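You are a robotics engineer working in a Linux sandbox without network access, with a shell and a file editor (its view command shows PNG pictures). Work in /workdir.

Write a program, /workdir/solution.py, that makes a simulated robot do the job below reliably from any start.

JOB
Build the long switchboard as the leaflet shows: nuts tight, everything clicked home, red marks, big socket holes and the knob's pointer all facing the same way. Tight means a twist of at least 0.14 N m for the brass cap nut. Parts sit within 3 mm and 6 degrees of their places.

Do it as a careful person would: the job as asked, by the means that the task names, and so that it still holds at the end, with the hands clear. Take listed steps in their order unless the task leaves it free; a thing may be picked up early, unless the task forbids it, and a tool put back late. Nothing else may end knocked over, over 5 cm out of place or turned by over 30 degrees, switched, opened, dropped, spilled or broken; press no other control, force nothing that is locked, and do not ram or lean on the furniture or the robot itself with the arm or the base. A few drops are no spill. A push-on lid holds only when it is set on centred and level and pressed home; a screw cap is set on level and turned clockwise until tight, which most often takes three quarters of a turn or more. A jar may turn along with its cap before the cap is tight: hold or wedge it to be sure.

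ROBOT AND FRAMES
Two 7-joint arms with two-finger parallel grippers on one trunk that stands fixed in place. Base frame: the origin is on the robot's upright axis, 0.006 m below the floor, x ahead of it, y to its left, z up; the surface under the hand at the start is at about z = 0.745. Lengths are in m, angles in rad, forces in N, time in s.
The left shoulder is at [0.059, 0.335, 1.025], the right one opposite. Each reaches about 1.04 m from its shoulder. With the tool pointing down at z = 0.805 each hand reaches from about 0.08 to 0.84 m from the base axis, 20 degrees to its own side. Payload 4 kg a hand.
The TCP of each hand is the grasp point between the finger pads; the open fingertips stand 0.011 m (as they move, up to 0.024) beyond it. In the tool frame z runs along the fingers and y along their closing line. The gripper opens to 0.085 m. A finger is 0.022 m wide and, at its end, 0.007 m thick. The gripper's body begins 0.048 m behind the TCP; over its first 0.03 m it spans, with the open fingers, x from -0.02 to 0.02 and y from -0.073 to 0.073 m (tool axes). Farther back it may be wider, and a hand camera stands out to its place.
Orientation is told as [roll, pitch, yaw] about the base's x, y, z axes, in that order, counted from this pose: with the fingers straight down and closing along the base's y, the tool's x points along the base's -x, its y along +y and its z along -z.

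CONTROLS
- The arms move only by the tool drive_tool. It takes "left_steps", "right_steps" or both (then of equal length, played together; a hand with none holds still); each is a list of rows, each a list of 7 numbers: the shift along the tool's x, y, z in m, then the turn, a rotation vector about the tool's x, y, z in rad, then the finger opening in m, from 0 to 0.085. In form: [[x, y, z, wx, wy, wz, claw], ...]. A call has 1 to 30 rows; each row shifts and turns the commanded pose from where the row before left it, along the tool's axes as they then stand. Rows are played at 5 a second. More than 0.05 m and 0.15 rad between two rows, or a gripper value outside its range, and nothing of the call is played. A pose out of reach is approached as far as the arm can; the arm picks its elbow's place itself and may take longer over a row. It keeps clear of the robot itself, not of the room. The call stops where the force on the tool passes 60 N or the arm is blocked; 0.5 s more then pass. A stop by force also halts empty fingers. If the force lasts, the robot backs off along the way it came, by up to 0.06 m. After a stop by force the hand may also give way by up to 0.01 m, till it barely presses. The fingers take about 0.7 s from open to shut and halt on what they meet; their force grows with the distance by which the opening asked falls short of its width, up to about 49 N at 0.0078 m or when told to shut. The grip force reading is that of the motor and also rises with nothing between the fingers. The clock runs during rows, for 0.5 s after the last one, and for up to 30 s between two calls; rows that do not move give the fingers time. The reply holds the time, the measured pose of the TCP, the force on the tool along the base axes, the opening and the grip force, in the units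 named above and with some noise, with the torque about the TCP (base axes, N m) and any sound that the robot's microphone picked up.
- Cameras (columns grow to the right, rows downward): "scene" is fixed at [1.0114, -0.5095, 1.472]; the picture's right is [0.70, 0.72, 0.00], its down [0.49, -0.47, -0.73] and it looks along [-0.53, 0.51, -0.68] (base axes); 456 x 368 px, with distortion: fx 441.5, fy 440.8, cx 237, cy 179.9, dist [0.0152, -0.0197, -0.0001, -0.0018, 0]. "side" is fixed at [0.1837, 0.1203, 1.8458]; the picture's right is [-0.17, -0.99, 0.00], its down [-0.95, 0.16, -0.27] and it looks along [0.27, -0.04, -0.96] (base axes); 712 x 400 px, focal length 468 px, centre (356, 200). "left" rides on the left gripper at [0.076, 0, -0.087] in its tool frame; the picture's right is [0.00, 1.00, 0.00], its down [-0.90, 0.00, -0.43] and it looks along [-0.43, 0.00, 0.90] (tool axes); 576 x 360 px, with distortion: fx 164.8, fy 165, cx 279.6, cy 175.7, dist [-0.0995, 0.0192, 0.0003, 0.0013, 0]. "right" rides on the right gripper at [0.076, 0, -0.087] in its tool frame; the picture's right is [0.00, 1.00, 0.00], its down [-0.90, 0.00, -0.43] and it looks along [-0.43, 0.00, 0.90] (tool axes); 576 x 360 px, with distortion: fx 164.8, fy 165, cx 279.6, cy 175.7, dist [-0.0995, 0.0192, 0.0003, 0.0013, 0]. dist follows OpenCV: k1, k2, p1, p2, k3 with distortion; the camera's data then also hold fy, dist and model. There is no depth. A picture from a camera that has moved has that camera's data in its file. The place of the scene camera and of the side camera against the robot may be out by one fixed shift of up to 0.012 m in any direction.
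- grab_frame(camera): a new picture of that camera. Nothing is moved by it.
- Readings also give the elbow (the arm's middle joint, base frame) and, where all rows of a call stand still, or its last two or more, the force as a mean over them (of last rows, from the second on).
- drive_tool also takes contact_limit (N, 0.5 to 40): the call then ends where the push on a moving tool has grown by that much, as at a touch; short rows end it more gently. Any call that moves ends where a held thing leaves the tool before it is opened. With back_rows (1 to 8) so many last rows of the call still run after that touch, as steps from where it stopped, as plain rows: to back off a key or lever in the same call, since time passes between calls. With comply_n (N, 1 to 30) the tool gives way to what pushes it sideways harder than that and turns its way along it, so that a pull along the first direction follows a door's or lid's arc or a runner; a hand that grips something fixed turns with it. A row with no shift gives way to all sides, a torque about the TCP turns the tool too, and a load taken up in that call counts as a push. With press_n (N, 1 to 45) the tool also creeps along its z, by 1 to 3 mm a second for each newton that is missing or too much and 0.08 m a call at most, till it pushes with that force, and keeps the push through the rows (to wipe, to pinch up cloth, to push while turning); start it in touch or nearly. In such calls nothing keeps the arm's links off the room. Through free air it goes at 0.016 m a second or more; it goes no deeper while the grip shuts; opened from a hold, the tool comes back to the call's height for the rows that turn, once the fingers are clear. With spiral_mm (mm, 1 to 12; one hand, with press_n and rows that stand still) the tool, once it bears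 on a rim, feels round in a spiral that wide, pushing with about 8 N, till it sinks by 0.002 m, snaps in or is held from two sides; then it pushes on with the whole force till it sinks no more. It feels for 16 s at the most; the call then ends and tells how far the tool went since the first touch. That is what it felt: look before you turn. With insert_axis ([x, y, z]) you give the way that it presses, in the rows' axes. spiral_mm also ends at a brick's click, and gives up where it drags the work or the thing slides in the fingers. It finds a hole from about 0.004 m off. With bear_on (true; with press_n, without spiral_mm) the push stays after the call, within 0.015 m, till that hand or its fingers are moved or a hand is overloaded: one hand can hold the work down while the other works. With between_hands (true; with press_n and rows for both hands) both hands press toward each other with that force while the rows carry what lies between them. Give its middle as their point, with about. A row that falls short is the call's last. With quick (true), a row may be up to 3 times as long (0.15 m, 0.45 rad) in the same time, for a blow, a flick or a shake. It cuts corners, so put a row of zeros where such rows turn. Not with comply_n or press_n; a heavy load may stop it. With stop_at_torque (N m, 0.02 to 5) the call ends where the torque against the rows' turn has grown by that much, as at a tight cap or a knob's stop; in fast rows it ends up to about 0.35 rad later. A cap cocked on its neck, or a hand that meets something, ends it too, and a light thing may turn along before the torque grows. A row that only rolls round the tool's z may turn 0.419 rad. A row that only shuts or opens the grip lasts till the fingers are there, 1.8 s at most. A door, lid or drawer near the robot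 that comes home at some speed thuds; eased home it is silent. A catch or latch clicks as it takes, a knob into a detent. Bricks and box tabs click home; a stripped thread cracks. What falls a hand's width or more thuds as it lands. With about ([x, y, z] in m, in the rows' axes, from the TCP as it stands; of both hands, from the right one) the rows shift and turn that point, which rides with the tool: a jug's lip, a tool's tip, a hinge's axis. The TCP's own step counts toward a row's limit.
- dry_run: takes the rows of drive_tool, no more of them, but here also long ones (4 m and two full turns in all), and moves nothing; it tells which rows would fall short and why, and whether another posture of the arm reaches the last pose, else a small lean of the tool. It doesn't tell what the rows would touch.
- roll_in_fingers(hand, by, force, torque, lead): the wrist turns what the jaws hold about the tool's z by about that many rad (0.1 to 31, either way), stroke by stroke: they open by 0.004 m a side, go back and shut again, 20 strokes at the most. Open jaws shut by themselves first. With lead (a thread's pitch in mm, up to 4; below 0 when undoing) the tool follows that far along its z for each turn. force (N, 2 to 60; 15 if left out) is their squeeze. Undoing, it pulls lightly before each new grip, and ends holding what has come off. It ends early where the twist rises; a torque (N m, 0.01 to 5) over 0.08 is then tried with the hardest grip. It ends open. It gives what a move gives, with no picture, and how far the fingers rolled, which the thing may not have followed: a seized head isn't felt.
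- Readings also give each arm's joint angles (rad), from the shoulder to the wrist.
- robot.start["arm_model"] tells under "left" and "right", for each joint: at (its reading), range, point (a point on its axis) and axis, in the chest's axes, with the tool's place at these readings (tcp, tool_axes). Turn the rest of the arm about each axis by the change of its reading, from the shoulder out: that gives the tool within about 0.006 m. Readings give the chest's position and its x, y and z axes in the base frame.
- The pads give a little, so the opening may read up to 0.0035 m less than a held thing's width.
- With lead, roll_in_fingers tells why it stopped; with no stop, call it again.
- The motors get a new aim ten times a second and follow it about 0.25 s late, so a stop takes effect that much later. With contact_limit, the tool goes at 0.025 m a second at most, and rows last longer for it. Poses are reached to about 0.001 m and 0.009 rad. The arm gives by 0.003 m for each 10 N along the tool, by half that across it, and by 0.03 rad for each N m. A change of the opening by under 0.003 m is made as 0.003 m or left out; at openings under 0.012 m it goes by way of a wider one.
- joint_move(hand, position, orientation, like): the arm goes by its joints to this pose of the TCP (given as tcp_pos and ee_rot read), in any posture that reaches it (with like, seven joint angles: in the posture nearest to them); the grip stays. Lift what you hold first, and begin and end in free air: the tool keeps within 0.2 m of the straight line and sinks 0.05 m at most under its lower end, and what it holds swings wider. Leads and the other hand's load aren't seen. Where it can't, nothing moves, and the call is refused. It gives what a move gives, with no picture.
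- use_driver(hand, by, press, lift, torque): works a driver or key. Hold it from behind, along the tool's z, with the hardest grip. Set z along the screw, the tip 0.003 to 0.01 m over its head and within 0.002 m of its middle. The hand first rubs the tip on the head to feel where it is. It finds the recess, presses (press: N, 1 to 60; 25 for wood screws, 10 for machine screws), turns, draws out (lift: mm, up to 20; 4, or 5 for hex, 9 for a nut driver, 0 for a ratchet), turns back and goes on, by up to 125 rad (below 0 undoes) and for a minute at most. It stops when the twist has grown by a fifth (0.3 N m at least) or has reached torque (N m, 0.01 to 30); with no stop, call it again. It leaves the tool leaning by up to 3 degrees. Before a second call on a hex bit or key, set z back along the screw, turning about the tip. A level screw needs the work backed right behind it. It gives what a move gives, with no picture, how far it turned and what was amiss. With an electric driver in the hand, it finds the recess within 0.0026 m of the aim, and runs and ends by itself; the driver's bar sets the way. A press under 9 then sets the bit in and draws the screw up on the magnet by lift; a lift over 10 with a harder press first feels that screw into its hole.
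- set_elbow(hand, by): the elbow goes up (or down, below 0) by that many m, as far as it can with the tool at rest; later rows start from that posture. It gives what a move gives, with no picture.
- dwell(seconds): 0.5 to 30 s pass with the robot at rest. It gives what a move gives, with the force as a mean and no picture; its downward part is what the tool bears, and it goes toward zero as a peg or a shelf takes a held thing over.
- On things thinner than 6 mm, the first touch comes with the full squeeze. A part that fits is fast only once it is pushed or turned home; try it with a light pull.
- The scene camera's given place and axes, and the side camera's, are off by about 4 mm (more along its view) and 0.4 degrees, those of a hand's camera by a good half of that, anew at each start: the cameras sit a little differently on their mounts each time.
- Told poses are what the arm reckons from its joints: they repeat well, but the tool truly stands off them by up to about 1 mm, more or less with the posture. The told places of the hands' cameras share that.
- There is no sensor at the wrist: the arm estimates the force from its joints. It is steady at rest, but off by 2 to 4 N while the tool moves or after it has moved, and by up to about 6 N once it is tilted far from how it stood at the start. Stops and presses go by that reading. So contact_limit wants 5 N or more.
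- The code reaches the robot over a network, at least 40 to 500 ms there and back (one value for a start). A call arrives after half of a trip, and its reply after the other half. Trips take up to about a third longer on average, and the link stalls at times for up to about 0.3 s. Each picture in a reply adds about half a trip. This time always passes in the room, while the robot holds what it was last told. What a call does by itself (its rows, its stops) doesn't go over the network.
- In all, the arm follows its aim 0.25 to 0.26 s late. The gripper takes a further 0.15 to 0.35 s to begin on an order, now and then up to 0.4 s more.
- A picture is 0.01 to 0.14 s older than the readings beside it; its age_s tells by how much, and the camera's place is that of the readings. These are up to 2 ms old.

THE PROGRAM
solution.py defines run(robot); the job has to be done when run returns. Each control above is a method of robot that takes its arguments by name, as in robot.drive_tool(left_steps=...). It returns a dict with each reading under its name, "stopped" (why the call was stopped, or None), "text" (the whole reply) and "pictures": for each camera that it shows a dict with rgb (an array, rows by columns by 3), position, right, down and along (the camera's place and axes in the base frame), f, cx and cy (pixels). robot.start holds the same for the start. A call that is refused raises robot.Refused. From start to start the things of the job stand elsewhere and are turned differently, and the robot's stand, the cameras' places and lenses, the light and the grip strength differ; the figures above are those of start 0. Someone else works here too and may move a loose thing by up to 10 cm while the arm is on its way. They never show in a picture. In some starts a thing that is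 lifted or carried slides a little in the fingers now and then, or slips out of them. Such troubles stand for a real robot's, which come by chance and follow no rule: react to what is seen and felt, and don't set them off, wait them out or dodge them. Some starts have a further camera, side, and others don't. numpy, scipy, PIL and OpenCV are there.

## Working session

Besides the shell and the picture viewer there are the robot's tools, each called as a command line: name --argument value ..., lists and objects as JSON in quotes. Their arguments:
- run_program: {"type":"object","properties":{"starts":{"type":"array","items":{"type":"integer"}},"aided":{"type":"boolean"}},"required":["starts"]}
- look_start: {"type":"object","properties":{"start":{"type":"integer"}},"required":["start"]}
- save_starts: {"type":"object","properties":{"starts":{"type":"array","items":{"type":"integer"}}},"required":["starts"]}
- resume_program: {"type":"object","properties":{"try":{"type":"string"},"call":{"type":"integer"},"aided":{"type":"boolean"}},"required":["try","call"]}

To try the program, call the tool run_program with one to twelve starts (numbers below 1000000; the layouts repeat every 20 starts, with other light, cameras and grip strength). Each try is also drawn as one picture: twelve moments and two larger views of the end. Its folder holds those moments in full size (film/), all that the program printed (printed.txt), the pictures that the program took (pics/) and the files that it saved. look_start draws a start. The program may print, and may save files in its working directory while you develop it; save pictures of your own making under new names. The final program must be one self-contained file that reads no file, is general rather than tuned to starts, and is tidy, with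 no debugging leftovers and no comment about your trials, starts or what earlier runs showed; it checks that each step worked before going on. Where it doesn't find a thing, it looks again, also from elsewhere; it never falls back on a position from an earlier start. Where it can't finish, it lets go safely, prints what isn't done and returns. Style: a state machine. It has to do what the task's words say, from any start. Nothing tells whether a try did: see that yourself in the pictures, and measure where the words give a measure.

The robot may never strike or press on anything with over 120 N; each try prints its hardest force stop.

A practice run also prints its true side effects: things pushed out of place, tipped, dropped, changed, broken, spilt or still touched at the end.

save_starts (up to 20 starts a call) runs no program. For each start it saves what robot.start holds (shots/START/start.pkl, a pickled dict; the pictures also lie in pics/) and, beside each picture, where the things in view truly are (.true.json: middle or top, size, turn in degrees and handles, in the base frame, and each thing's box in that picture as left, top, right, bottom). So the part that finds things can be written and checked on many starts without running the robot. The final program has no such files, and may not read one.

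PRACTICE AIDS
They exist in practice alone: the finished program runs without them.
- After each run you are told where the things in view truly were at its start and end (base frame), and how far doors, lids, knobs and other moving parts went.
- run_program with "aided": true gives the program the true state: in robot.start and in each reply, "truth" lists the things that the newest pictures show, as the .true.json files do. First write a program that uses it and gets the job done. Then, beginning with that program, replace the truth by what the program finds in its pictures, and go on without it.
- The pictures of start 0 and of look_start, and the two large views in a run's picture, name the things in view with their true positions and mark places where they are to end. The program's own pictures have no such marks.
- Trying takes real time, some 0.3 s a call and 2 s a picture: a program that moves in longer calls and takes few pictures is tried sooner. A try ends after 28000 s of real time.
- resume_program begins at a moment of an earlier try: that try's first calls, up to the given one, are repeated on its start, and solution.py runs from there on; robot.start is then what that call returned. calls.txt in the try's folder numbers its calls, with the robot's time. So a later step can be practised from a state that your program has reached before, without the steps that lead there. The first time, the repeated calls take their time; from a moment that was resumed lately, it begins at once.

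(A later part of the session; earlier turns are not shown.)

```bash
cd /workdir && wc -l src/*.py dev/*.py
```

```text
    89 src/00_head.py
    60 src/05_hand_shape.py
   102 src/10_camera.py
   121 src/15_edges.py
   218 src/20_arms.py
    75 src/30_board.py
   163 src/35_shapes.py
   158 src/40_bench.py
   188 src/45_recognise.py
   121 src/50_stock.py
   240 src/55_grasps.py
   166 src/60_skills.py
   369 src/70_builder.py
    38 dev/calib.py
    83 dev/data.py
    18 dev/e1.py
    38 dev/e2.py
    37 dev/e3.py
    30 dev/e4.py
    41 dev/e5.py
    22 dev/e6.py
    34 dev/e7.py
    16 dev/e8.py
    21 dev/e9.py
     9 dev/ed.py
     8 dev/h1.py
   101 dev/harness.py
    10 dev/ins.py
    13 dev/kin.py
    45 dev/mock.py
    39 dev/off.py
    35 dev/p1.py
    11 dev/p2.py
    15 dev/r1.py
    24 dev/r2.py
    13 dev/r3.py
    14 dev/r4.py
     8 dev/show.py
    15 dev/truth.py
    42 dev/x2.py
   120 dev/xlib.py
  2970 total
```

```bash
cd /workdir && cat src/00_head.py src/05_hand_shape.py src/10_camera.py src/20_arms.py
```

```text
"""Builds the long switchboard with two arms and their hand cameras."""
import re
from dataclasses import dataclass, replace
from enum import Enum, auto
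from functools import cached_property, lru_cache
from itertools import product

import cv2
import numpy as np
from scipy import ndimage
from scipy.optimize import linear_sum_assignment
from scipy.spatial.transform import Rotation

cv2.setNumThreads(1)

MM = 0.001
HANDS = ("left", "right")
X, Y, Z = np.eye(3)


# ---------------------------------------------------------------------------
# Geometry
# ---------------------------------------------------------------------------

def ramp(values, zero, one):
    return np.clip((values - zero) / (one - zero), 0, 1)


def turn(vector):
    """Rotation matrix (or matrices) of a rotation vector in rad."""
    return Rotation.from_rotvec(vector).as_matrix()


def spin(axis, degrees):
    """Rotation matrix about a unit axis."""
    return turn(np.asarray(axis) * np.radians(degrees))


def turn_vector(matrix):
    return Rotation.from_matrix(matrix).as_rotvec()


def unit(vector):
    vector = np.asarray(vector)
    return vector / np.maximum(np.linalg.norm(vector, axis=-1, keepdims=True), 1e-12)


def degrees_between(a, b):
    return float(np.degrees(np.arccos(np.clip(unit(a) @ unit(b), -1, 1))))


class Pose:
    """A rigid placement: origin p and axes R (columns); on the left of @ it may also be a stack of them."""

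    def __init__(self, p=(0, 0, 0), R=None):
        self.p = np.array(p, float)
        self.R = np.eye(3) if R is None else np.array(R, float)

    def __matmul__(self, other):
        return Pose(self.p + self.R @ other.p, self.R @ other.R)

    def __call__(self, points):
        return np.asarray(points) @ self.R.T + self.p

    @property
    def inverse(self):
        return Pose(-self.R.T @ self.p, self.R.T)

    @property
    def tilt(self):
        return degrees_between(self.R[:, 2], Z)

    def shifted(self, by):
        return Pose(self.p + by, self.R)

    def nudged(self, step):
        """Shifted by step[:3] and turned by step[3:6], both in the outer frame."""
        return Pose(self.p + step[:3], turn(step[3:6]) @ self.R)

    def gap(self, other):
        """Distance in m and angle in degrees to another pose."""
        return (float(np.linalg.norm(self.p - other.p)),
                float(np.degrees(np.linalg.norm(turn_vector(self.R.T @ other.R)))))


def stacked(poses):
    return Pose([pose.p for pose in poses], [pose.R for pose in poses])


# ---------------------------------------------------------------------------
# The shape of a hand, in the tool frame
# ---------------------------------------------------------------------------

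WIDE_OPEN = 0.085
TOOL_DOWN = np.diag([-1.0, 1.0, -1.0])
CAMERA_ON_TOOL = np.array([0.076, 0.0, -0.087])

# Palm, body, rear block, camera, camera housing and wrist: (x from, x to, half width in y, z from, z to) in mm
HAND_BLOCKS = [(-20, 20, 30, -46, -80), (-37, 37, 37, -88, -170), (-57, -35, 18, -77, -125), (63, 98, 14, -76, -120),
               (35, 85, 45, -120, -165), (-50, 50, 50, -170, -330)]


def fingertip(opening):
    """How far the fingertips stand beyond the TCP; they swing forward as they close."""
    return float(np.sqrt(0.0571 ** 2 - (opening / 2 - 0.005) ** 2) - 0.0322)


def finger_sections(opening):
    """One finger as a chain of cross-sections: (half width in x, inner y, outer y, z) in mm."""
    half, tip = opening / 2 / MM, fingertip(opening) / MM
    return [(7, half, half + 7, tip), (11, half, half + 7, tip - 4),
            (11, half, half + 12, tip - 7), (11, half, half + 12, tip - 38),
            (19, half, half + 32, tip - 45), (20, 0, 73, -80)]


def section_corners(half_x, inner, outer, z):
    return np.array([[-half_x, inner, z], [half_x, inner, z], [half_x, outer, z], [-half_x, outer, z]]) * MM


def hand_pieces(opening):
    """The corners of the convex pieces of the hand that its own camera can see."""
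    rings = [section_corners(*section) for section in finger_sections(opening)]
    finger = [np.vstack(pair) for pair in zip(rings, rings[1:])]
    palm = np.vstack([section_corners(18, -18, 18, -46), section_corners(26, -45, 45, -80)])
    return finger + [piece * [1, -1, 1] for piece in finger] + [palm]


def mantle(first, second, pitch):
    """Points all over the solid between two rectangular cross-sections."""
    sides = np.maximum(*(np.abs(corners[2] - corners[0]) for corners in (first, second)))
    sides[2] = abs(second[0, 2] - first[0, 2])
    shares = np.stack(np.meshgrid(*(np.linspace(0, 1, int(side / pitch) + 2) for side in sides)), -1).reshape(-1, 3)
    shares = shares[(shares % 1 == 0).any(1)]
    low, high = (first[i] + shares[:, 2:] * (second[i] - first[i]) for i in (0, 2))
    return low + shares * (high - low)


@lru_cache(64)
def hand_clouds(width, opening):
    """Points on the pads and on the rest of the hand, as it closes from an opening to a width."""
    sweep = (opening - width) / 2 / MM
    rings = [section_corners(x, inner, outer + sweep * (inner > 0), z) for x, inner, outer, z in finger_sections(width)]
    pads = np.vstack([mantle(*pair, 4 * MM) for pair in zip(rings[:3], rings[1:])])
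    rest = np.vstack([mantle(*pair, 12 * MM) for pair in zip(rings[3:], rings[4:])]
                     + [mantle(*(section_corners((right - left) / 2, 0, y, z) for z in zs), (14 + (zs[0] < -150) * 12) * MM)
                        + X * (left + right) / 2 * MM for left, right, y, *zs in HAND_BLOCKS])
    return [np.vstack([half, half * [1, -1, 1]]) for half in (pads, rest)]


# ---------------------------------------------------------------------------
# Cameras
# ---------------------------------------------------------------------------

def told_camera_pose(picture):
    u, _, vt = np.linalg.svd(np.column_stack([picture[k] for k in ("right", "down", "along")]))
    return Pose(picture["position"], u @ vt)


def sample(image, pixels):
    """Bilinear look-up of an image at pixels of shape (a, b, 2)."""
    return cv2.remap(image, np.ascontiguousarray(pixels, np.float32), None, cv2.INTER_LINEAR,
                     borderMode=cv2.BORDER_REPLICATE)


def hull(pixels):
    return cv2.convexHull(np.rint(pixels).astype(np.int32))


class Camera:
    """A hand camera: its lens, where it is said to sit on the tool, and where it is found to sit."""

    def __init__(self, picture, tool):
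        self.focal = np.array([picture["f"], picture.get("fy", picture["f"])], np.float32)
        self.centre = np.array([picture["cx"], picture["cy"]], np.float32) - 0.5
        self.dist = [float(k) for k in picture.get("dist", np.zeros(5))]
        self.shape = picture["rgb"].shape[:2]
        self.told_mount = tool.inverse @ told_camera_pose(picture)
        self.mount = self.told_mount
        self.grey = np.full(3, 100, np.float32)

    def pixels(self, points):
        """Pixels of points that are given in the camera's own frame."""
        k1, k2, p1, p2, k3 = self.dist
        depth = np.maximum(points[..., 2], 0.01)
        x, y = np.clip(points[..., 0] / depth, -4, 4), np.clip(points[..., 1] / depth, -4, 4)
        r2 = x * x + y * y
        common = 1 + r2 * (k1 + r2 * (k2 + r2 * k3)) + 2 * p1 * y + 2 * p2 * x
        return np.stack([(x * common + p2 * r2) * self.focal[0] + self.centre[0],
                         (y * common + p1 * r2) * self.focal[1] + self.centre[1]], -1)

    def tones(self, rgb):
        """Lightness, yellowness and redness of each pixel, as logarithms against the grey kit board."""
        red, green, blue = np.moveaxis(np.log((rgb + np.float32(8)) / (self.grey + 8)), -1, 0)
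        return green, (red + green) / 2 - blue - 0.04, red - green

    def rays(self, pixels):
        """Unit rays through pixels, in the camera's own frame."""
        seen = ((np.asarray(pixels, float) - self.centre) / self.focal).reshape(-1, 1, 2)
        flat = cv2.undistortPointsIter(seen, np.eye(3), np.array(self.dist), None, None,
                                       (cv2.TERM_CRITERIA_COUNT, 20, 0))[:, 0]
        return unit(np.column_stack([flat, np.ones(len(flat))]))

    @cached_property
    def ray_grid(self):
        """The rays through every second pixel."""
        pixels = np.dstack(np.meshgrid(*(np.arange(0.5, n, 2) for n in self.shape[::-1])))
        return self.rays(pixels).reshape(*pixels.shape[:2], 3)


class View:
    """One picture of a hand camera, with the tool's pose and opening when it was taken."""

    def __init__(self, camera, picture, opening):
        self.camera = camera
        self.rgb = np.ascontiguousarray(picture["rgb"])
        self.tool = told_camera_pose(picture) @ camera.told_mount.inverse
        self.opening = opening
        self.evidence = None

    @property
    def eye(self):
        return self.tool @ self.camera.mount

    def project(self, points):
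        return self.camera.pixels(self.eye.inverse(points))

    def on_level(self, pixels, height):
        """Where the rays through pixels meet the level plane at this height."""
        eye = self.eye
        rays = self.camera.rays(pixels) @ eye.R.T
        return eye.p + rays * ((height - eye.p[2]) / np.minimum(rays[:, 2:], -0.02))

    def unmasked(self, margin):
        """1 where the picture shows the room and not the hand itself."""
        mask = np.zeros(self.camera.shape, np.uint8)
        mask[2:-2, 2:-2] = 1
        for piece in hand_pieces(self.opening):
            piece = ((piece[:, None] + piece) / 2).reshape(-1, 3)
            corners = self.camera.pixels(self.camera.mount.inverse(piece))
            cv2.fillConvexPoly(mask, hull(corners), 0)
        return cv2.erode(mask, np.ones((2 * margin + 1,) * 2, np.uint8))

    @cached_property
    def clear(self):
        return self.unmasked(6)

    def shows(self, pixels):
        """Which of these pixels (n, 2) lie in the picture and off the hand."""
        return sample(self.clear, np.reshape(pixels, (-1, 1, 2)))[:, 0] > 0


# ---------------------------------------------------------------------------
# The arms
# ---------------------------------------------------------------------------

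AIM_TOLERANCE = (1.5 * MM, 1.0)
WINDING_LIMIT = 2.7
ACROSS_LIMIT = 0.27
GIVE_PER_NEWTON = 0.58 * MM
LEFT_THE_TOOL = "left the tool"


class Setback(Exception):
    """A step did not work; the message says how."""


def lean_of(R):
    """The level rotation vector that swings a tool from straight down to these axes."""
    axis = np.cross(-Z, R[..., 2])
    return unit(axis) * np.arctan2(np.linalg.norm(axis, axis=-1), -R[..., 2, 2])[..., None]


def heading_of(R):
    """The tool's turn about the upright once its lean is taken out."""
    return np.arctan2(-R[..., 1, 0] - R[..., 0, 1], R[..., 1, 1] - R[..., 0, 0])


def wrapped(angle):
    return (angle + np.pi) % (2 * np.pi) - np.pi


def pointing_down(degrees, pitch=0.0):
    """Tool axes with this heading, pitched about the fingers' closing line."""
    return spin(Z, degrees) @ TOOL_DOWN @ spin(Y, pitch)


class Arm:
    """One arm: its readings, its camera and its moves."""

    def __init__(self, rig, name):
        self.rig, self.name = rig, name
        self.side = 1 if name == "left" else -1
        model = rig.readings["arm_model"][name]
        shoulder, elbow, wrist = np.array(model["point"])[1::2]
        self.shoulder = shoulder + rig.readings["chest position"]
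        upper, fore, self.hand = np.linalg.norm(np.diff([shoulder, elbow, wrist, model["tcp"]], axis=0), axis=1)
        folded = np.sqrt(upper ** 2 + fore ** 2 + 2 * upper * fore * np.cos(model["range"][3][1]))
        self.span = (folded + 0.02, upper + fore - 0.013)
        self.shunned = []
        self.camera = Camera(rig.readings["pictures"][name], self.pose)
        self.opening = WIDE_OPEN
        self.aim = self.pose

    def reading(self, key):
        return np.array(self.rig.readings[f"{self.name}_{key}"])

    @property
    def pose(self):
        return Pose(self.reading("tcp_pos"), Rotation.from_euler("xyz", self.reading("ee_rot")).as_matrix() @ TOOL_DOWN)

    @property
    def width(self):
        return float(np.clip(self.reading("grip_width"), 0, WIDE_OPEN))

    @property
    def holding(self):
        return self.opening == 0 and self.width > 3 * MM

    def to_wrist(self, p, R):
        return p - self.hand * R[..., 2] - self.shoulder

    def winding(self, p, R):
        """The heading at which the last joint stands mid-range, and how far this pose is from it."""
        reach = self.to_wrist(p, R)
        middle = np.arctan2(reach[..., 1], reach[..., 0]) + np.pi
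        return middle, wrapped(heading_of(R) - middle)

    def strain(self, tools):
        """How awkward a pose, or each of a stack, is for this arm; infinite where it is out of reach."""
        reach = self.to_wrist(tools.p, tools.R)
        distance = np.linalg.norm(reach, axis=-1)
        raised = np.linalg.norm(reach + 0.05 * Z, axis=-1)
        spare = np.minimum(np.minimum(distance, raised) - self.span[0], self.span[1] - np.maximum(distance, raised))
        wound = np.abs(self.winding(tools.p, tools.R)[1])
        across = -np.minimum(self.side * tools.p[..., 1], self.side * (reach + self.shoulder)[..., 1])
        cost = ((np.arccos(np.clip(-tools.R[..., 2, 2], -1, 1)) / 0.45) ** 2 + 2 * ramp(spare, 0.04, 0)
                + 0.2 * wound + 5 * ramp(wound, 2, WINDING_LIMIT) + 3 * ramp(across, -0.2, ACROSS_LIMIT))
        possible = (spare > 0) & (wound < WINDING_LIMIT) & (across < ACROSS_LIMIT)
        for pose in self.shunned:
            possible &= (np.linalg.norm(tools.p - pose.p, axis=-1) > 0.05) | (np.sum(tools.R * pose.R, (-1, -2)) < 2.97)
        return np.where(possible, cost, np.inf)

    def within_reach(self, tool):
        """A pose moved level, toward or away from the shoulder, until the arm reaches it."""
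        reach = self.to_wrist(tool.p, tool.R)
        level = np.linalg.norm(reach[:2])
        limits = np.sqrt(np.maximum(np.add(self.span, [0.01, 0]) ** 2 - reach[2] ** 2, 0.2 ** 2))
        return tool.shifted(reach * [1, 1, 0] * (np.clip(level, *limits) / level - 1))

    def path(self, start, stops, stride, swing):
        """Poses through these stops that turn the way round which the last joint allows."""
        middle, wound = self.winding(start.p, start.R)
        joint = -self.side * self.reading("joint angles")[6] if start is self.aim else wound
        here = np.r_[start.p, lean_of(start.R), middle + joint + wrapped(wound - joint)]
        for stop in stops:
            way = np.r_[stop.p, lean_of(stop.R), sum(self.winding(stop.p, stop.R))] - here
            count = int(max(np.linalg.norm(way[:3]) / stride, (np.linalg.norm(way[3:6]) + abs(way[6])) / swing)) + 1
            for _ in range(count):
                here = here + way / count
                yield Pose(here[:3], turn(here[3:6]) @ turn(Z * here[6]) @ TOOL_DOWN)

    def rows(self, stops, stride=0.045, swing=0.14):
        poses = [self.aim, *self.path(self.aim, stops, stride, swing)]
        steps = [last.inverse @ pose for last, pose in zip(poses, poses[1:])]
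        return [[*map(float, step.p), *map(float, turn_vector(step.R)), self.opening] for step in steps]

    def first_out_of_reach(self, stops):
        """The first pose on the way through these stops that the robot says it would not reach, or None."""
        for stride, swing in ((0.15, 0.5), (0.3, 1.0), (1.0, 2.0)):
            rows = self.rows(stops, stride, swing)
            if len(rows) <= 30:
                break
        try:
            answer = self.rig.robot.dry_run(**{f"{self.name}_steps": rows})["text"]
        except self.rig.robot.Refused:
            return None
        short = re.search(r"fall short: row (\d+)", answer)
        return short and list(self.path(self.aim, stops, stride, swing))[int(short[1]) - 1]

    def rest(self, count):
        return [[0.0] * 6 + [self.opening]] * count

    def follow(self, rows):
        """Keep track of the commanded pose, which the next rows start from, with the readings as a check."""
        for row in rows:
            self.aim = self.aim @ Pose(row[:3], turn(row[3:6]))
        pose = self.pose
        astray = self.rig.readings["stopped"] or np.greater(pose.gap(self.aim), AIM_TOLERANCE).any()
        trust = 1.0 if astray else 0.3 if np.any(rows, 0)[:6].any() else 0.0
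        self.aim = self.aim.nudged(trust * np.r_[pose.p - self.aim.p, turn_vector(pose.R @ self.aim.R.T)])

    def drive(self, rows, **options):
        return self.rig.drive({self: rows}, **options)

    def go(self, *stops, **options):
        for stop in stops:
            if np.greater(self.aim.gap(stop), (0.1 * MM, 0.1)).any():
                self.rig.go({self: stop}, **options)

    def feel(self, goal, stride=3 * MM, force=6.0):
        """Creep toward a pose; tells whether a touch stopped the tool."""
        if self.drive(self.rows([goal], stride, 0.03), contact_limit=force)["stopped"]:
            return True
        self.aim = goal
        return False

    def press(self, force, **options):
        """Push straight down and keep pushing."""
        return self.drive(self.rest(5), press_n=force, insert_axis=(-self.pose.R[2]).tolist(), **options)

    def ease(self, force):
        """Take back a push, which leaves the commanded pose below the tool unless a stop ended it."""
        if not self.rig.readings["stopped"]:
            self.drive(self.rows([self.aim.shifted(Z * force * GIVE_PER_NEWTON)], 0.008) + self.rest(1))
        self.aim = self.pose

    def grip(self, opening):
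        if opening != self.opening:
            self.opening = float(opening)
            self.drive(self.rest(3))

    def look(self):
        picture = self.rig.robot.grab_frame(camera=self.name)["pictures"][self.name]
        return View(self.camera, picture, self.width)


class Rig:
    """The robot with its two arms and its newest readings."""

    def __init__(self, robot):
        self.robot = robot
        self.readings = robot.start
        self.arms = [Arm(self, name) for name in HANDS]

    def call(self, control, **arguments):
        try:
            self.readings = getattr(self.robot, control)(**arguments)
        except self.robot.Refused as refusal:
            raise Setback(f"{control} was refused: {refusal}") from None
        return self.readings

    def drive(self, rows, **options):
        """Play rows for one arm or both, as many as one call takes."""
        count = min(max(map(len, rows.values())), 30)
        rows = {arm: (own + arm.rest(count))[:count] for arm, own in rows.items()}
        holding = any(arm.holding for arm in rows)
        self.call("drive_tool", **{f"{arm.name}_steps": own for arm, own in rows.items()}, **options)
        for arm in self.arms:
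            arm.follow(rows.get(arm, arm.rest(1)))
        if holding and LEFT_THE_TOOL in str(self.readings["stopped"]):
            raise Setback("it slipped out of the fingers")
        return self.readings

    def go(self, goals, quick=False, exact=True):
        """Move one arm or both through free air, and make sure that they got there."""
        pace = dict(stride=0.08, swing=0.26) if quick else {}
        for _ in range(4):
            rows = {arm: arm.rows([goal], **pace) + arm.rest(1) for arm, goal in goals.items()}
            stopped = self.drive(rows, quick=quick)["stopped"]
            if stopped and LEFT_THE_TOOL not in stopped:
                raise Setback(stopped)
            goals = {arm: goal for arm, goal in goals.items() if np.greater(arm.pose.gap(goal), AIM_TOLERANCE).any()}
            if not (goals and exact):
                return
        for arm, goal in goals.items():
            arm.shunned.append(goal)
        raise Setback("a pose was out of reach")
```

```bash
cd /workdir && cat src/15_edges.py src/30_board.py src/35_shapes.py
```

```text
# ---------------------------------------------------------------------------
# Fitting known outlines to pictures
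# ---------------------------------------------------------------------------

BLUE = np.array([-0.6, -0.1, 0.9], np.float32)
ORANGE = np.array([0.9, 0.1, -0.5], np.float32)
BRIGHT = np.array([0.15, 0.45, 0.4], np.float32)


@dataclass
class Outline:
    """Points along the edges of a flat face, across which one colour mix falls off."""
    points: np.ndarray
    outward: np.ndarray
    facing: np.ndarray
    wall: np.ndarray

    def __add__(self, other):
        return Outline(*(np.concatenate([a, b]) for a, b in zip(vars(self).values(), vars(other).values())))

    def where(self, keep):
        return Outline(*(a[keep] for a in vars(self).values()))


def level_outline(points, outward, wall, hole):
    """Outline of an upward face (mm); wall is how far the face's side drops at the edge."""
    count = len(points)
    return Outline(np.array(points) * MM, np.array(outward) * (-1.0 if hole else 1.0),
                   np.tile(Z, (count, 1)), np.full(count, wall * MM))


def rectangle_outline(centre, size, wall=0.0, hole=False, corner=1.5, pitch=2.0):
    points, outward = [], []
    for out, along, across, length in ((X, Y, *size), (Y, X, *size[::-1])):
        end = length / 2 - corner
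        for t in np.linspace(-end, end, int(2 * end / pitch) + 2):
            for side in (out, -out):
                points.append(centre + side * across / 2 + along * t)
                outward.append(side)
    return level_outline(points, outward, wall, hole)


def ring(count):
    angles = np.arange(count) * 2 * np.pi / count
    return np.column_stack([np.cos(angles), np.sin(angles), np.zeros(count)])


def circle_outline(centre, diameter, wall=0.0, hole=False):
    outward = ring(max(12, int(2 * diameter)))
    return level_outline(centre + outward * diameter / 2, outward, wall, hole)


@dataclass
class Sight:
    """An outline in one view; place maps the unknowns to its (maybe scaled) pose in the camera's frame."""
    view: View
    outline: Outline
    colour: np.ndarray
    place: callable
    contrast: float = 6.0

    def match(self, unknowns, reach):
        """Model points, the pixels where their edge is found, the edge normals, and how many were sought."""
        pose, outline, camera = self.place(unknowns), self.outline, self.view.camera
        points, outward, facing = pose(outline.points), outline.outward @ pose.R.T, outline.facing @ pose.R.T
        pixels = camera.pixels(points)
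        along = unit(camera.pixels(points + np.cross(facing, outward) * 1e-4) - pixels)
        normal = along[:, ::-1] * [1, -1]
        normal *= np.sign(np.sum(normal * (camera.pixels(points + outward * 1e-4) - pixels), 1))[:, None]
        wall = np.sum(normal * (camera.pixels(points - facing * outline.wall[:, None]) - pixels), 1)
        blurred_with_wall = (wall > 0.5) & (wall < 2.5) & (reach < 3)
        keep = (self.view.shows(pixels) & (np.sum(unit(points) * facing, 1) < -0.35)
                & (unit(points)[:, 2] > 0.55) & ~blurred_with_wall)
        pixels, normal = pixels[keep], normal[keep]
        if not keep.any():
            return outline.points[keep], pixels, normal, 0
        steps = np.arange(-reach - 1, reach + 1.01, 0.5)
        profile = sample(self.view.rgb, pixels[:, None] + normal[:, None] * steps[:, None]) @ self.colour
        fall = (profile[:, :-3] - profile[:, 3:]) / 1.5
        middle = (steps[:-3] + steps[3:]) / 2
        best = np.argmax(fall[:, 1:-1] / (1 + 0.5 * (middle[1:-1] / reach) ** 2), 1) + 1
        before, peak, after = (fall[np.arange(len(best)), best + i] for i in (-1, 0, 1))
        offset = middle[best] + 0.25 * (after - before) / np.maximum(2 * peak - before - after, 1e-6)
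        found = (peak > self.contrast) & (peak >= before) & (peak >= after)
        return (outline.points[keep][found], (pixels + normal * offset[:, None])[found], normal[found],
                int(keep.sum()))


@dataclass
class Fit:
    unknowns: np.ndarray
    matched: int
    share: float
    error: float


def fit_outlines(sights, spread, reaches=(4, 4, 2, 1.5, 1.5)):
    """Robust least squares of the edge distances; spread is the prior deviation of each unknown."""
    spread = np.array(spread, float)
    scaled = np.zeros(len(spread))
    for reach in reaches:
        matches = [sight.match(scaled * spread, reach) for sight in sights]

        def distances(values):
            return np.concatenate([
                np.sum((sight.view.camera.pixels(sight.place(values * spread)(points)) - found) * normal, 1)
                for sight, (points, found, normal, _) in zip(sights, matches)])

        miss = distances(scaled)
        slope = np.column_stack([(distances(scaled + 0.01 * e) - miss) / 0.01 for e in np.eye(len(spread))])
        step = np.zeros(len(spread))
        for width in reach * np.array([1, 0.5, 0.3, 0.2]):
            weighted = slope.T / (1 + ((miss + slope @ step) / width) ** 2) / 0.5 ** 2
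            step = -np.linalg.solve(weighted @ slope + np.eye(len(spread)), weighted @ miss + scaled)
        scaled += step
    miss = np.abs(miss + slope @ step)
    close = miss[miss < 0.6]
    return Fit(scaled * spread, len(close), len(close) / max(1, sum(m[3] for m in matches)),
               float(np.sqrt(np.mean(close ** 2))) if len(close) else np.inf)


# ---------------------------------------------------------------------------
# The plate and the box: x runs to the robot's right, y away from it; sizes in mm before scaling
# ---------------------------------------------------------------------------

PLATE_SIZE = (354, 76.6)
PLATE_THICKNESS = 3
STUD_X = 163
SLOTS = [("holder", -135), ("lamp", -112.5), ("switch", -90), ("switch", -67.5), ("socket", -33.75),
         ("switch", 0), ("switch", 22.5), ("socket", 56.25), ("switch", 90), ("fan", 123.75)]
CUTOUT_SIZE = dict(holder=(16.4, 32.4), lamp=(15, 21.8), switch=(12, 34.5), socket=(31.6, 34.6), fan=(36.5, 29.7))

PLATE_RIM = rectangle_outline(np.zeros(3), PLATE_SIZE, PLATE_THICKNESS, corner=8, pitch=4)
CUTOUTS = [rectangle_outline(X * x, CUTOUT_SIZE[kind], PLATE_THICKNESS, True, pitch=3) for kind, x in SLOTS]
STUD_HOLES = [circle_outline(X * STUD_X * side, 5.1, PLATE_THICKNESS, True) for side in (-1, 1)]
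PLATE_EDGES = sum(CUTOUTS + STUD_HOLES, PLATE_RIM)

BOX_EDGES = rectangle_outline(np.zeros(3), (351, 73.6), 46, pitch=4) + rectangle_outline(
    np.zeros(3), (314.6, 58), 30, True, pitch=4)


def scaled(pose, scale):
    """A pose that also scales what it places."""
    return Pose(pose.p, pose.R * scale)


def spot_plate(view, height):
    """A rough pose of the plate from its blue patch, or None."""
    rgb = view.rgb.astype(np.float32)
    blue = (rgb[..., 2] > 1.7 * rgb[..., 0] + 8) & (rgb[..., 2] > 1.3 * rgb[..., 1]) & (view.clear > 0)
    patches = cv2.findContours(cv2.morphologyEx(blue.astype(np.uint8), cv2.MORPH_CLOSE, np.ones((3, 3))),
                               cv2.RETR_EXTERNAL, cv2.CHAIN_APPROX_NONE)[0]
    for patch in sorted(patches, key=cv2.contourArea, reverse=True)[:4]:
        points = view.on_level(patch[:, 0], height)[:, :2].astype(np.float32)
        corners = cv2.boxPoints(cv2.minAreaRect(points))
        short, long = sorted(np.diff(corners[:3], axis=0), key=np.linalg.norm)
        if np.allclose(np.linalg.norm([long, short], axis=1) / MM / PLATE_SIZE, 1, atol=0.17):
            along = unit([*long, 0]) * -np.sign(long[1])
            return Pose([*corners.mean(0), height], np.column_stack([along, np.cross(Z, along), Z]))
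    return None


def seeing(views, pose, outline, share=0.2):
    return [view for view in views if view.shows(view.project(pose(outline.points))).mean() > share]


def calibrate(views, plate, scale, outline, reaches):
    """Fit the plate's pose, the kit's scale and the cameras' seats on the hands to many views."""
    cameras = list(dict.fromkeys(view.camera for view in views))

    def place(view):
        first = 7 + 6 * cameras.index(view.camera)
        return lambda x: ((view.tool @ view.camera.mount.nudged(x[first:first + 6])).inverse
                          @ scaled(plate.nudged(x), scale + x[6]))

    sights = [Sight(view, outline, BLUE, place(view)) for view in seeing(views, plate, outline)]
    fit = fit_outlines(sights, [0.01] * 3 + [0.001, 0.001, 0.02, 0.03] + ([0.003] * 3 + [0.005] * 3) * len(cameras),
                       reaches)
    for camera, step in zip(cameras, fit.unknowns[7:].reshape(-1, 6)):
        camera.mount = camera.mount.nudged(step)
    for view in views:
        vars(view).pop("clear", None)
    return plate.nudged(fit.unknowns), scale + fit.unknowns[6], fit


def refit(views, pose, scale, edges, spread, reaches=(4, 3, 2, 1.5)):
    """A pose fitted anew to pairs of an outline and its colour, with the fit's quality."""
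    def place(view):
        to_camera = view.eye.inverse
        return lambda x: to_camera @ scaled(pose.nudged(x), scale)

    fit = fit_outlines([Sight(view, outline, colour, place(view)) for view in views for outline, colour in edges],
                       spread, reaches)
    return pose.nudged(fit.unknowns), fit


# ---------------------------------------------------------------------------
# The loose parts: origin in the middle of the top face, y toward the mark; sizes in mm before scaling
# ---------------------------------------------------------------------------

WHITE, SHADE, DARK, BRASS, RED, SPOT, TINT, HOLE = range(8)


def spread_directions(count):
    """Unit vectors spread evenly over the sphere."""
    height = 1 - (2 * np.arange(count) + 1) / count
    angle = np.arange(count) * np.pi * (3 - np.sqrt(5))
    return np.column_stack([*(np.sqrt(1 - height ** 2) * [np.cos(angle), np.sin(angle)]), height])


def midpoints(length, pitch):
    """Evenly spaced fractions of a length, at most a pitch apart."""
    count = int(length / pitch) + 1
    return (np.arange(count) + 0.5) / count


class Prism:
    """A convex solid of one paint: a polygon drawn out from a top to a bottom height."""

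    def __init__(self, polygon, top, bottom, paint):
        self.polygon, self.top, self.bottom, self.paint = polygon, top, bottom, paint
        self.sides = np.roll(polygon, -1, 0) - polygon
        self.normals = np.vstack([unit(np.cross(self.sides, Z)), Z, -Z])
        self.offsets = np.r_[np.sum(self.normals[:-2] * polygon, 1), top, -bottom]
        self.corners = np.vstack([polygon + Z * top, polygon + Z * bottom])

    def skin(self, pitch):
        """Rows of point, normal, paint and area."""
        low, size = self.polygon.min(0), np.ptp(self.polygon, axis=0)
        grid = low + size * np.array([(a, b, 0) for a in midpoints(size[0], pitch) for b in midpoints(size[1], pitch)])
        lid = grid[(grid @ self.normals[:-2].T < self.offsets[:-2]).all(1)]
        faces = [(lid + Z * z, normal, size[0] * size[1] / len(grid)) for z, normal in ((self.top, Z), (self.bottom, -Z))]
        height = self.top - self.bottom
        for start, side, normal in zip(self.polygon, self.sides, self.normals):
            length = np.linalg.norm(side)
            points = [start + side * a + Z * (self.bottom + height * b)
                      for a in midpoints(length, pitch) for b in midpoints(height, pitch)]
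            faces.append((points, normal, length * height / len(points)))
        return np.array([[*p, *normal, self.paint, area] for points, normal, area in faces for p in points])

    def edges(self, pitch):
        """Rows of point, the normals of the two faces that meet there, and length."""
        lines, walls = [], self.normals[:-2]
        for start, side, wall, before in zip(self.polygon, self.sides, walls, np.roll(walls, 1, 0)):
            lines.append((start + Z * self.top, side, Z, wall))
            if self.top - self.bottom > 0.5:
                lines.append((start + Z * self.bottom, side, -Z, wall))
                lines.append((start + Z * self.bottom, Z * (self.top - self.bottom), before, wall))
        return np.array([[*(start + way * t), *a, *b, np.linalg.norm(way) / len(fractions)]
                         for start, way, a, b in lines
                         for fractions in [midpoints(np.linalg.norm(way), pitch)] for t in fractions])

    def hides(self, points, direction):
        """Which rays from these points along one direction run through the solid."""
        rate = self.normals @ direction + 1e-9
        crossing = (self.offsets[:, None] - self.normals @ points.T) / rate[:, None]
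        return np.maximum(crossing[rate < 0].max(0), 0) + 0.05 < crossing[rate > 0].min(0)


def block(width, length, top, bottom, paint=WHITE, at=(0, 0)):
    square = np.array([[-1, -1, 0], [1, -1, 0], [1, 1, 0], [-1, 1, 0]]) / 2
    return Prism(square * [width, length, 0] + [*at, 0], top, bottom, paint)


def disc(diameter, top, bottom, paint=WHITE, at=(0, 0)):
    return Prism(ring(20 if diameter > 10 else 8) * diameter / 2 + [*at, 0], top, bottom, paint)


def module(width, *rest):
    return [block(width, 55, 0, -FLANGE), *rest]


FLANGE = 4.3
SOLIDS = dict(
    plate=[block(*PLATE_SIZE, 0, -PLATE_THICKNESS)],
    switch=module(21.9, block(11.3, 33.7, -FLANGE, -14.5), block(13, 26, 1.8, 0), block(10, 2, -14.5, -20.8),
                  *(block(6, 6, -14.5, -20.8, BRASS, (0, y)) for y in (-9.5, 9.5))),
    lamp=module(21.9, block(14.2, 21, -FLANGE, -20.8), block(13, 21, 2.8, 0, RED)),
    holder=module(21.9, block(15.6, 31.6, -FLANGE, -20.8), block(10, 25.5, 0.2, 0, SPOT)),
    socket=module(44.2, block(31, 34, -FLANGE, -14.5), block(26, 28, -14.5, -20.8)),
    fan=module(44.2, block(35.7, 29, -FLANGE, -20.8, DARK), disc(5.8, 12.6, 0)),
    knob=[disc(26, 0, -15.7)],
    nut=[disc(18.8, -1.7, -12.3, BRASS), disc(13, 0, -13.7, BRASS)],
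    carrier=[block(13.7, 31.4, 0, -13, DARK), block(9.3, 25, -13, -27.6),
             *(block(9.7, 4.5, -16.5, -25, BRASS, (0, y)) for y in (-8.7, 8.7))])

# Small dark spots and red tints that tell the sides apart: (paint, x, y, z, facing up or down, weight)
MARKS = dict(
    switch=[(TINT, x, 10, 2.8, 1, 40) for x in (-3, 0, 3)],
    holder=[(SPOT, 0, y, 0.2, 1, 50) for y in (-3, 0, 3)],
    socket=[(HOLE, x, y, 0, 1, 90) for x, y in ((0, 11.5), (-9, -1.7), (9, -1.7), (-8.2, -10.5), (8.2, -10.5))],
    fan=[(SPOT, x, y, 0, 1, 30) for x, y in ((0, 17), (15, 8), (15, -8.5), (0, -16), (-15, -8.5),
                                             (-5, -22), (0, -22), (5, -22))],
    knob=[(TINT, 0, y, 0, 1, 70) for y in (4, 7, 10)] + [(HOLE, 0, 0, -15.7, -1, 150)],
    nut=[(HOLE, 0, 0, -13.7, -1, 80)])

# The tilts at which each part can rest on level ground
RESTS = dict(switch=(0, 70, 180), lamp=(0, 76, 180), holder=(0, 79, 180), socket=(0, 65, 180), fan=(0, 74),
             knob=(0, 90, 180), nut=(0, 90, 180), carrier=(0, 90, 180))
ROUND = ("knob", "nut")
SYMMETRY = dict(nut=30, lamp=180, holder=180, carrier=180)

SIGHT_LINES = spread_directions(500).astype(np.float32)


class Samples:
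    """Points on a shape's faces and edges, with the weight that each has along each line of sight."""

    def __init__(self, solids, marks, pitch, centre, size):
        def exposed(rows):
            return np.array([~np.any([solid.hides(rows[:, :3], line) for solid in solids], 0) for line in SIGHT_LINES])

        skin = np.vstack([solid.skin(pitch) for solid in solids])
        skin[(skin[:, 6] == WHITE) & ((skin[:, 5] < 0.5) | (skin[:, 2] < 0)), 6] = SHADE
        skin = np.vstack([skin] + [[x, y, z, 0, 0, 2 * up, paint, weight] for paint, x, y, z, up, weight in marks])
        weights = exposed(skin) * (SIGHT_LINES @ skin[:, 3:6].T > 0) * skin[:, 7]
        skin, self.areas = skin[weights.any(0)], np.float32(weights[:, weights.any(0)])
        self.points, self.normals = np.float32((skin[:, :3] - centre) * size).T, np.float32(skin[:, 3:6]).T
        self.paints = np.float32(skin[:, 6])

        edges = np.vstack([solid.edges(1.3 * pitch) for solid in solids])
        first, second = edges[:, 3:6], edges[:, 6:9]
        faces_in_view = (SIGHT_LINES @ first.T > 0).astype(int) + (SIGHT_LINES @ second.T > 0)
        sharp = np.sum(first * second, 1) < 0.5
        weights = exposed(edges) * ((faces_in_view == 1) + 0.5 * (faces_in_view == 2) * sharp) * edges[:, 9]
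        edges, self.lengths = edges[weights.any(0)], np.float32(weights[:, weights.any(0)])
        self.edge_points = np.float32((edges[:, :3] - centre) * size).T
        self.tangents = np.float32(unit(np.cross(edges[:, 3:6], edges[:, 6:9]))).T


class Shape:
    """A kind of part at the kit's scale."""

    def __init__(self, kind, scale):
        self.kind, self.solids, self.size = kind, SOLIDS[kind], scale * MM
        skin = np.vstack([solid.skin(1.5) for solid in self.solids])
        self.cloud = skin[:, :3] * self.size
        self.centre = np.average(self.cloud, 0, skin[:, 7])
        self.corners = np.vstack([solid.corners for solid in self.solids]) * self.size

    @cached_property
    def coarse(self):
        return Samples(self.solids, [], 7, self.centre / self.size, self.size)

    @cached_property
    def fine(self):
        return Samples(self.solids, MARKS.get(self.kind, []), 3, self.centre / self.size, self.size)

    @cached_property
    def handles(self):
        """Every pair of opposite faces that the fingers can span; the first solid's ends serve for fitting."""
        any_side = self.kind in (*ROUND, "carrier")
        handles = [Handle(self, [solid], normal, index == 0 and (any_side or normal[0] == 0))
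                   for index, solid in enumerate(self.solids[:1 if self.kind in ROUND else 2])
                   for normal in solid.normals[:len(solid.polygon) // 2]]
        handles.append(Handle(self, self.solids, Z, False))
        return [handle for handle in handles if handle.width < WIDE_OPEN]
```

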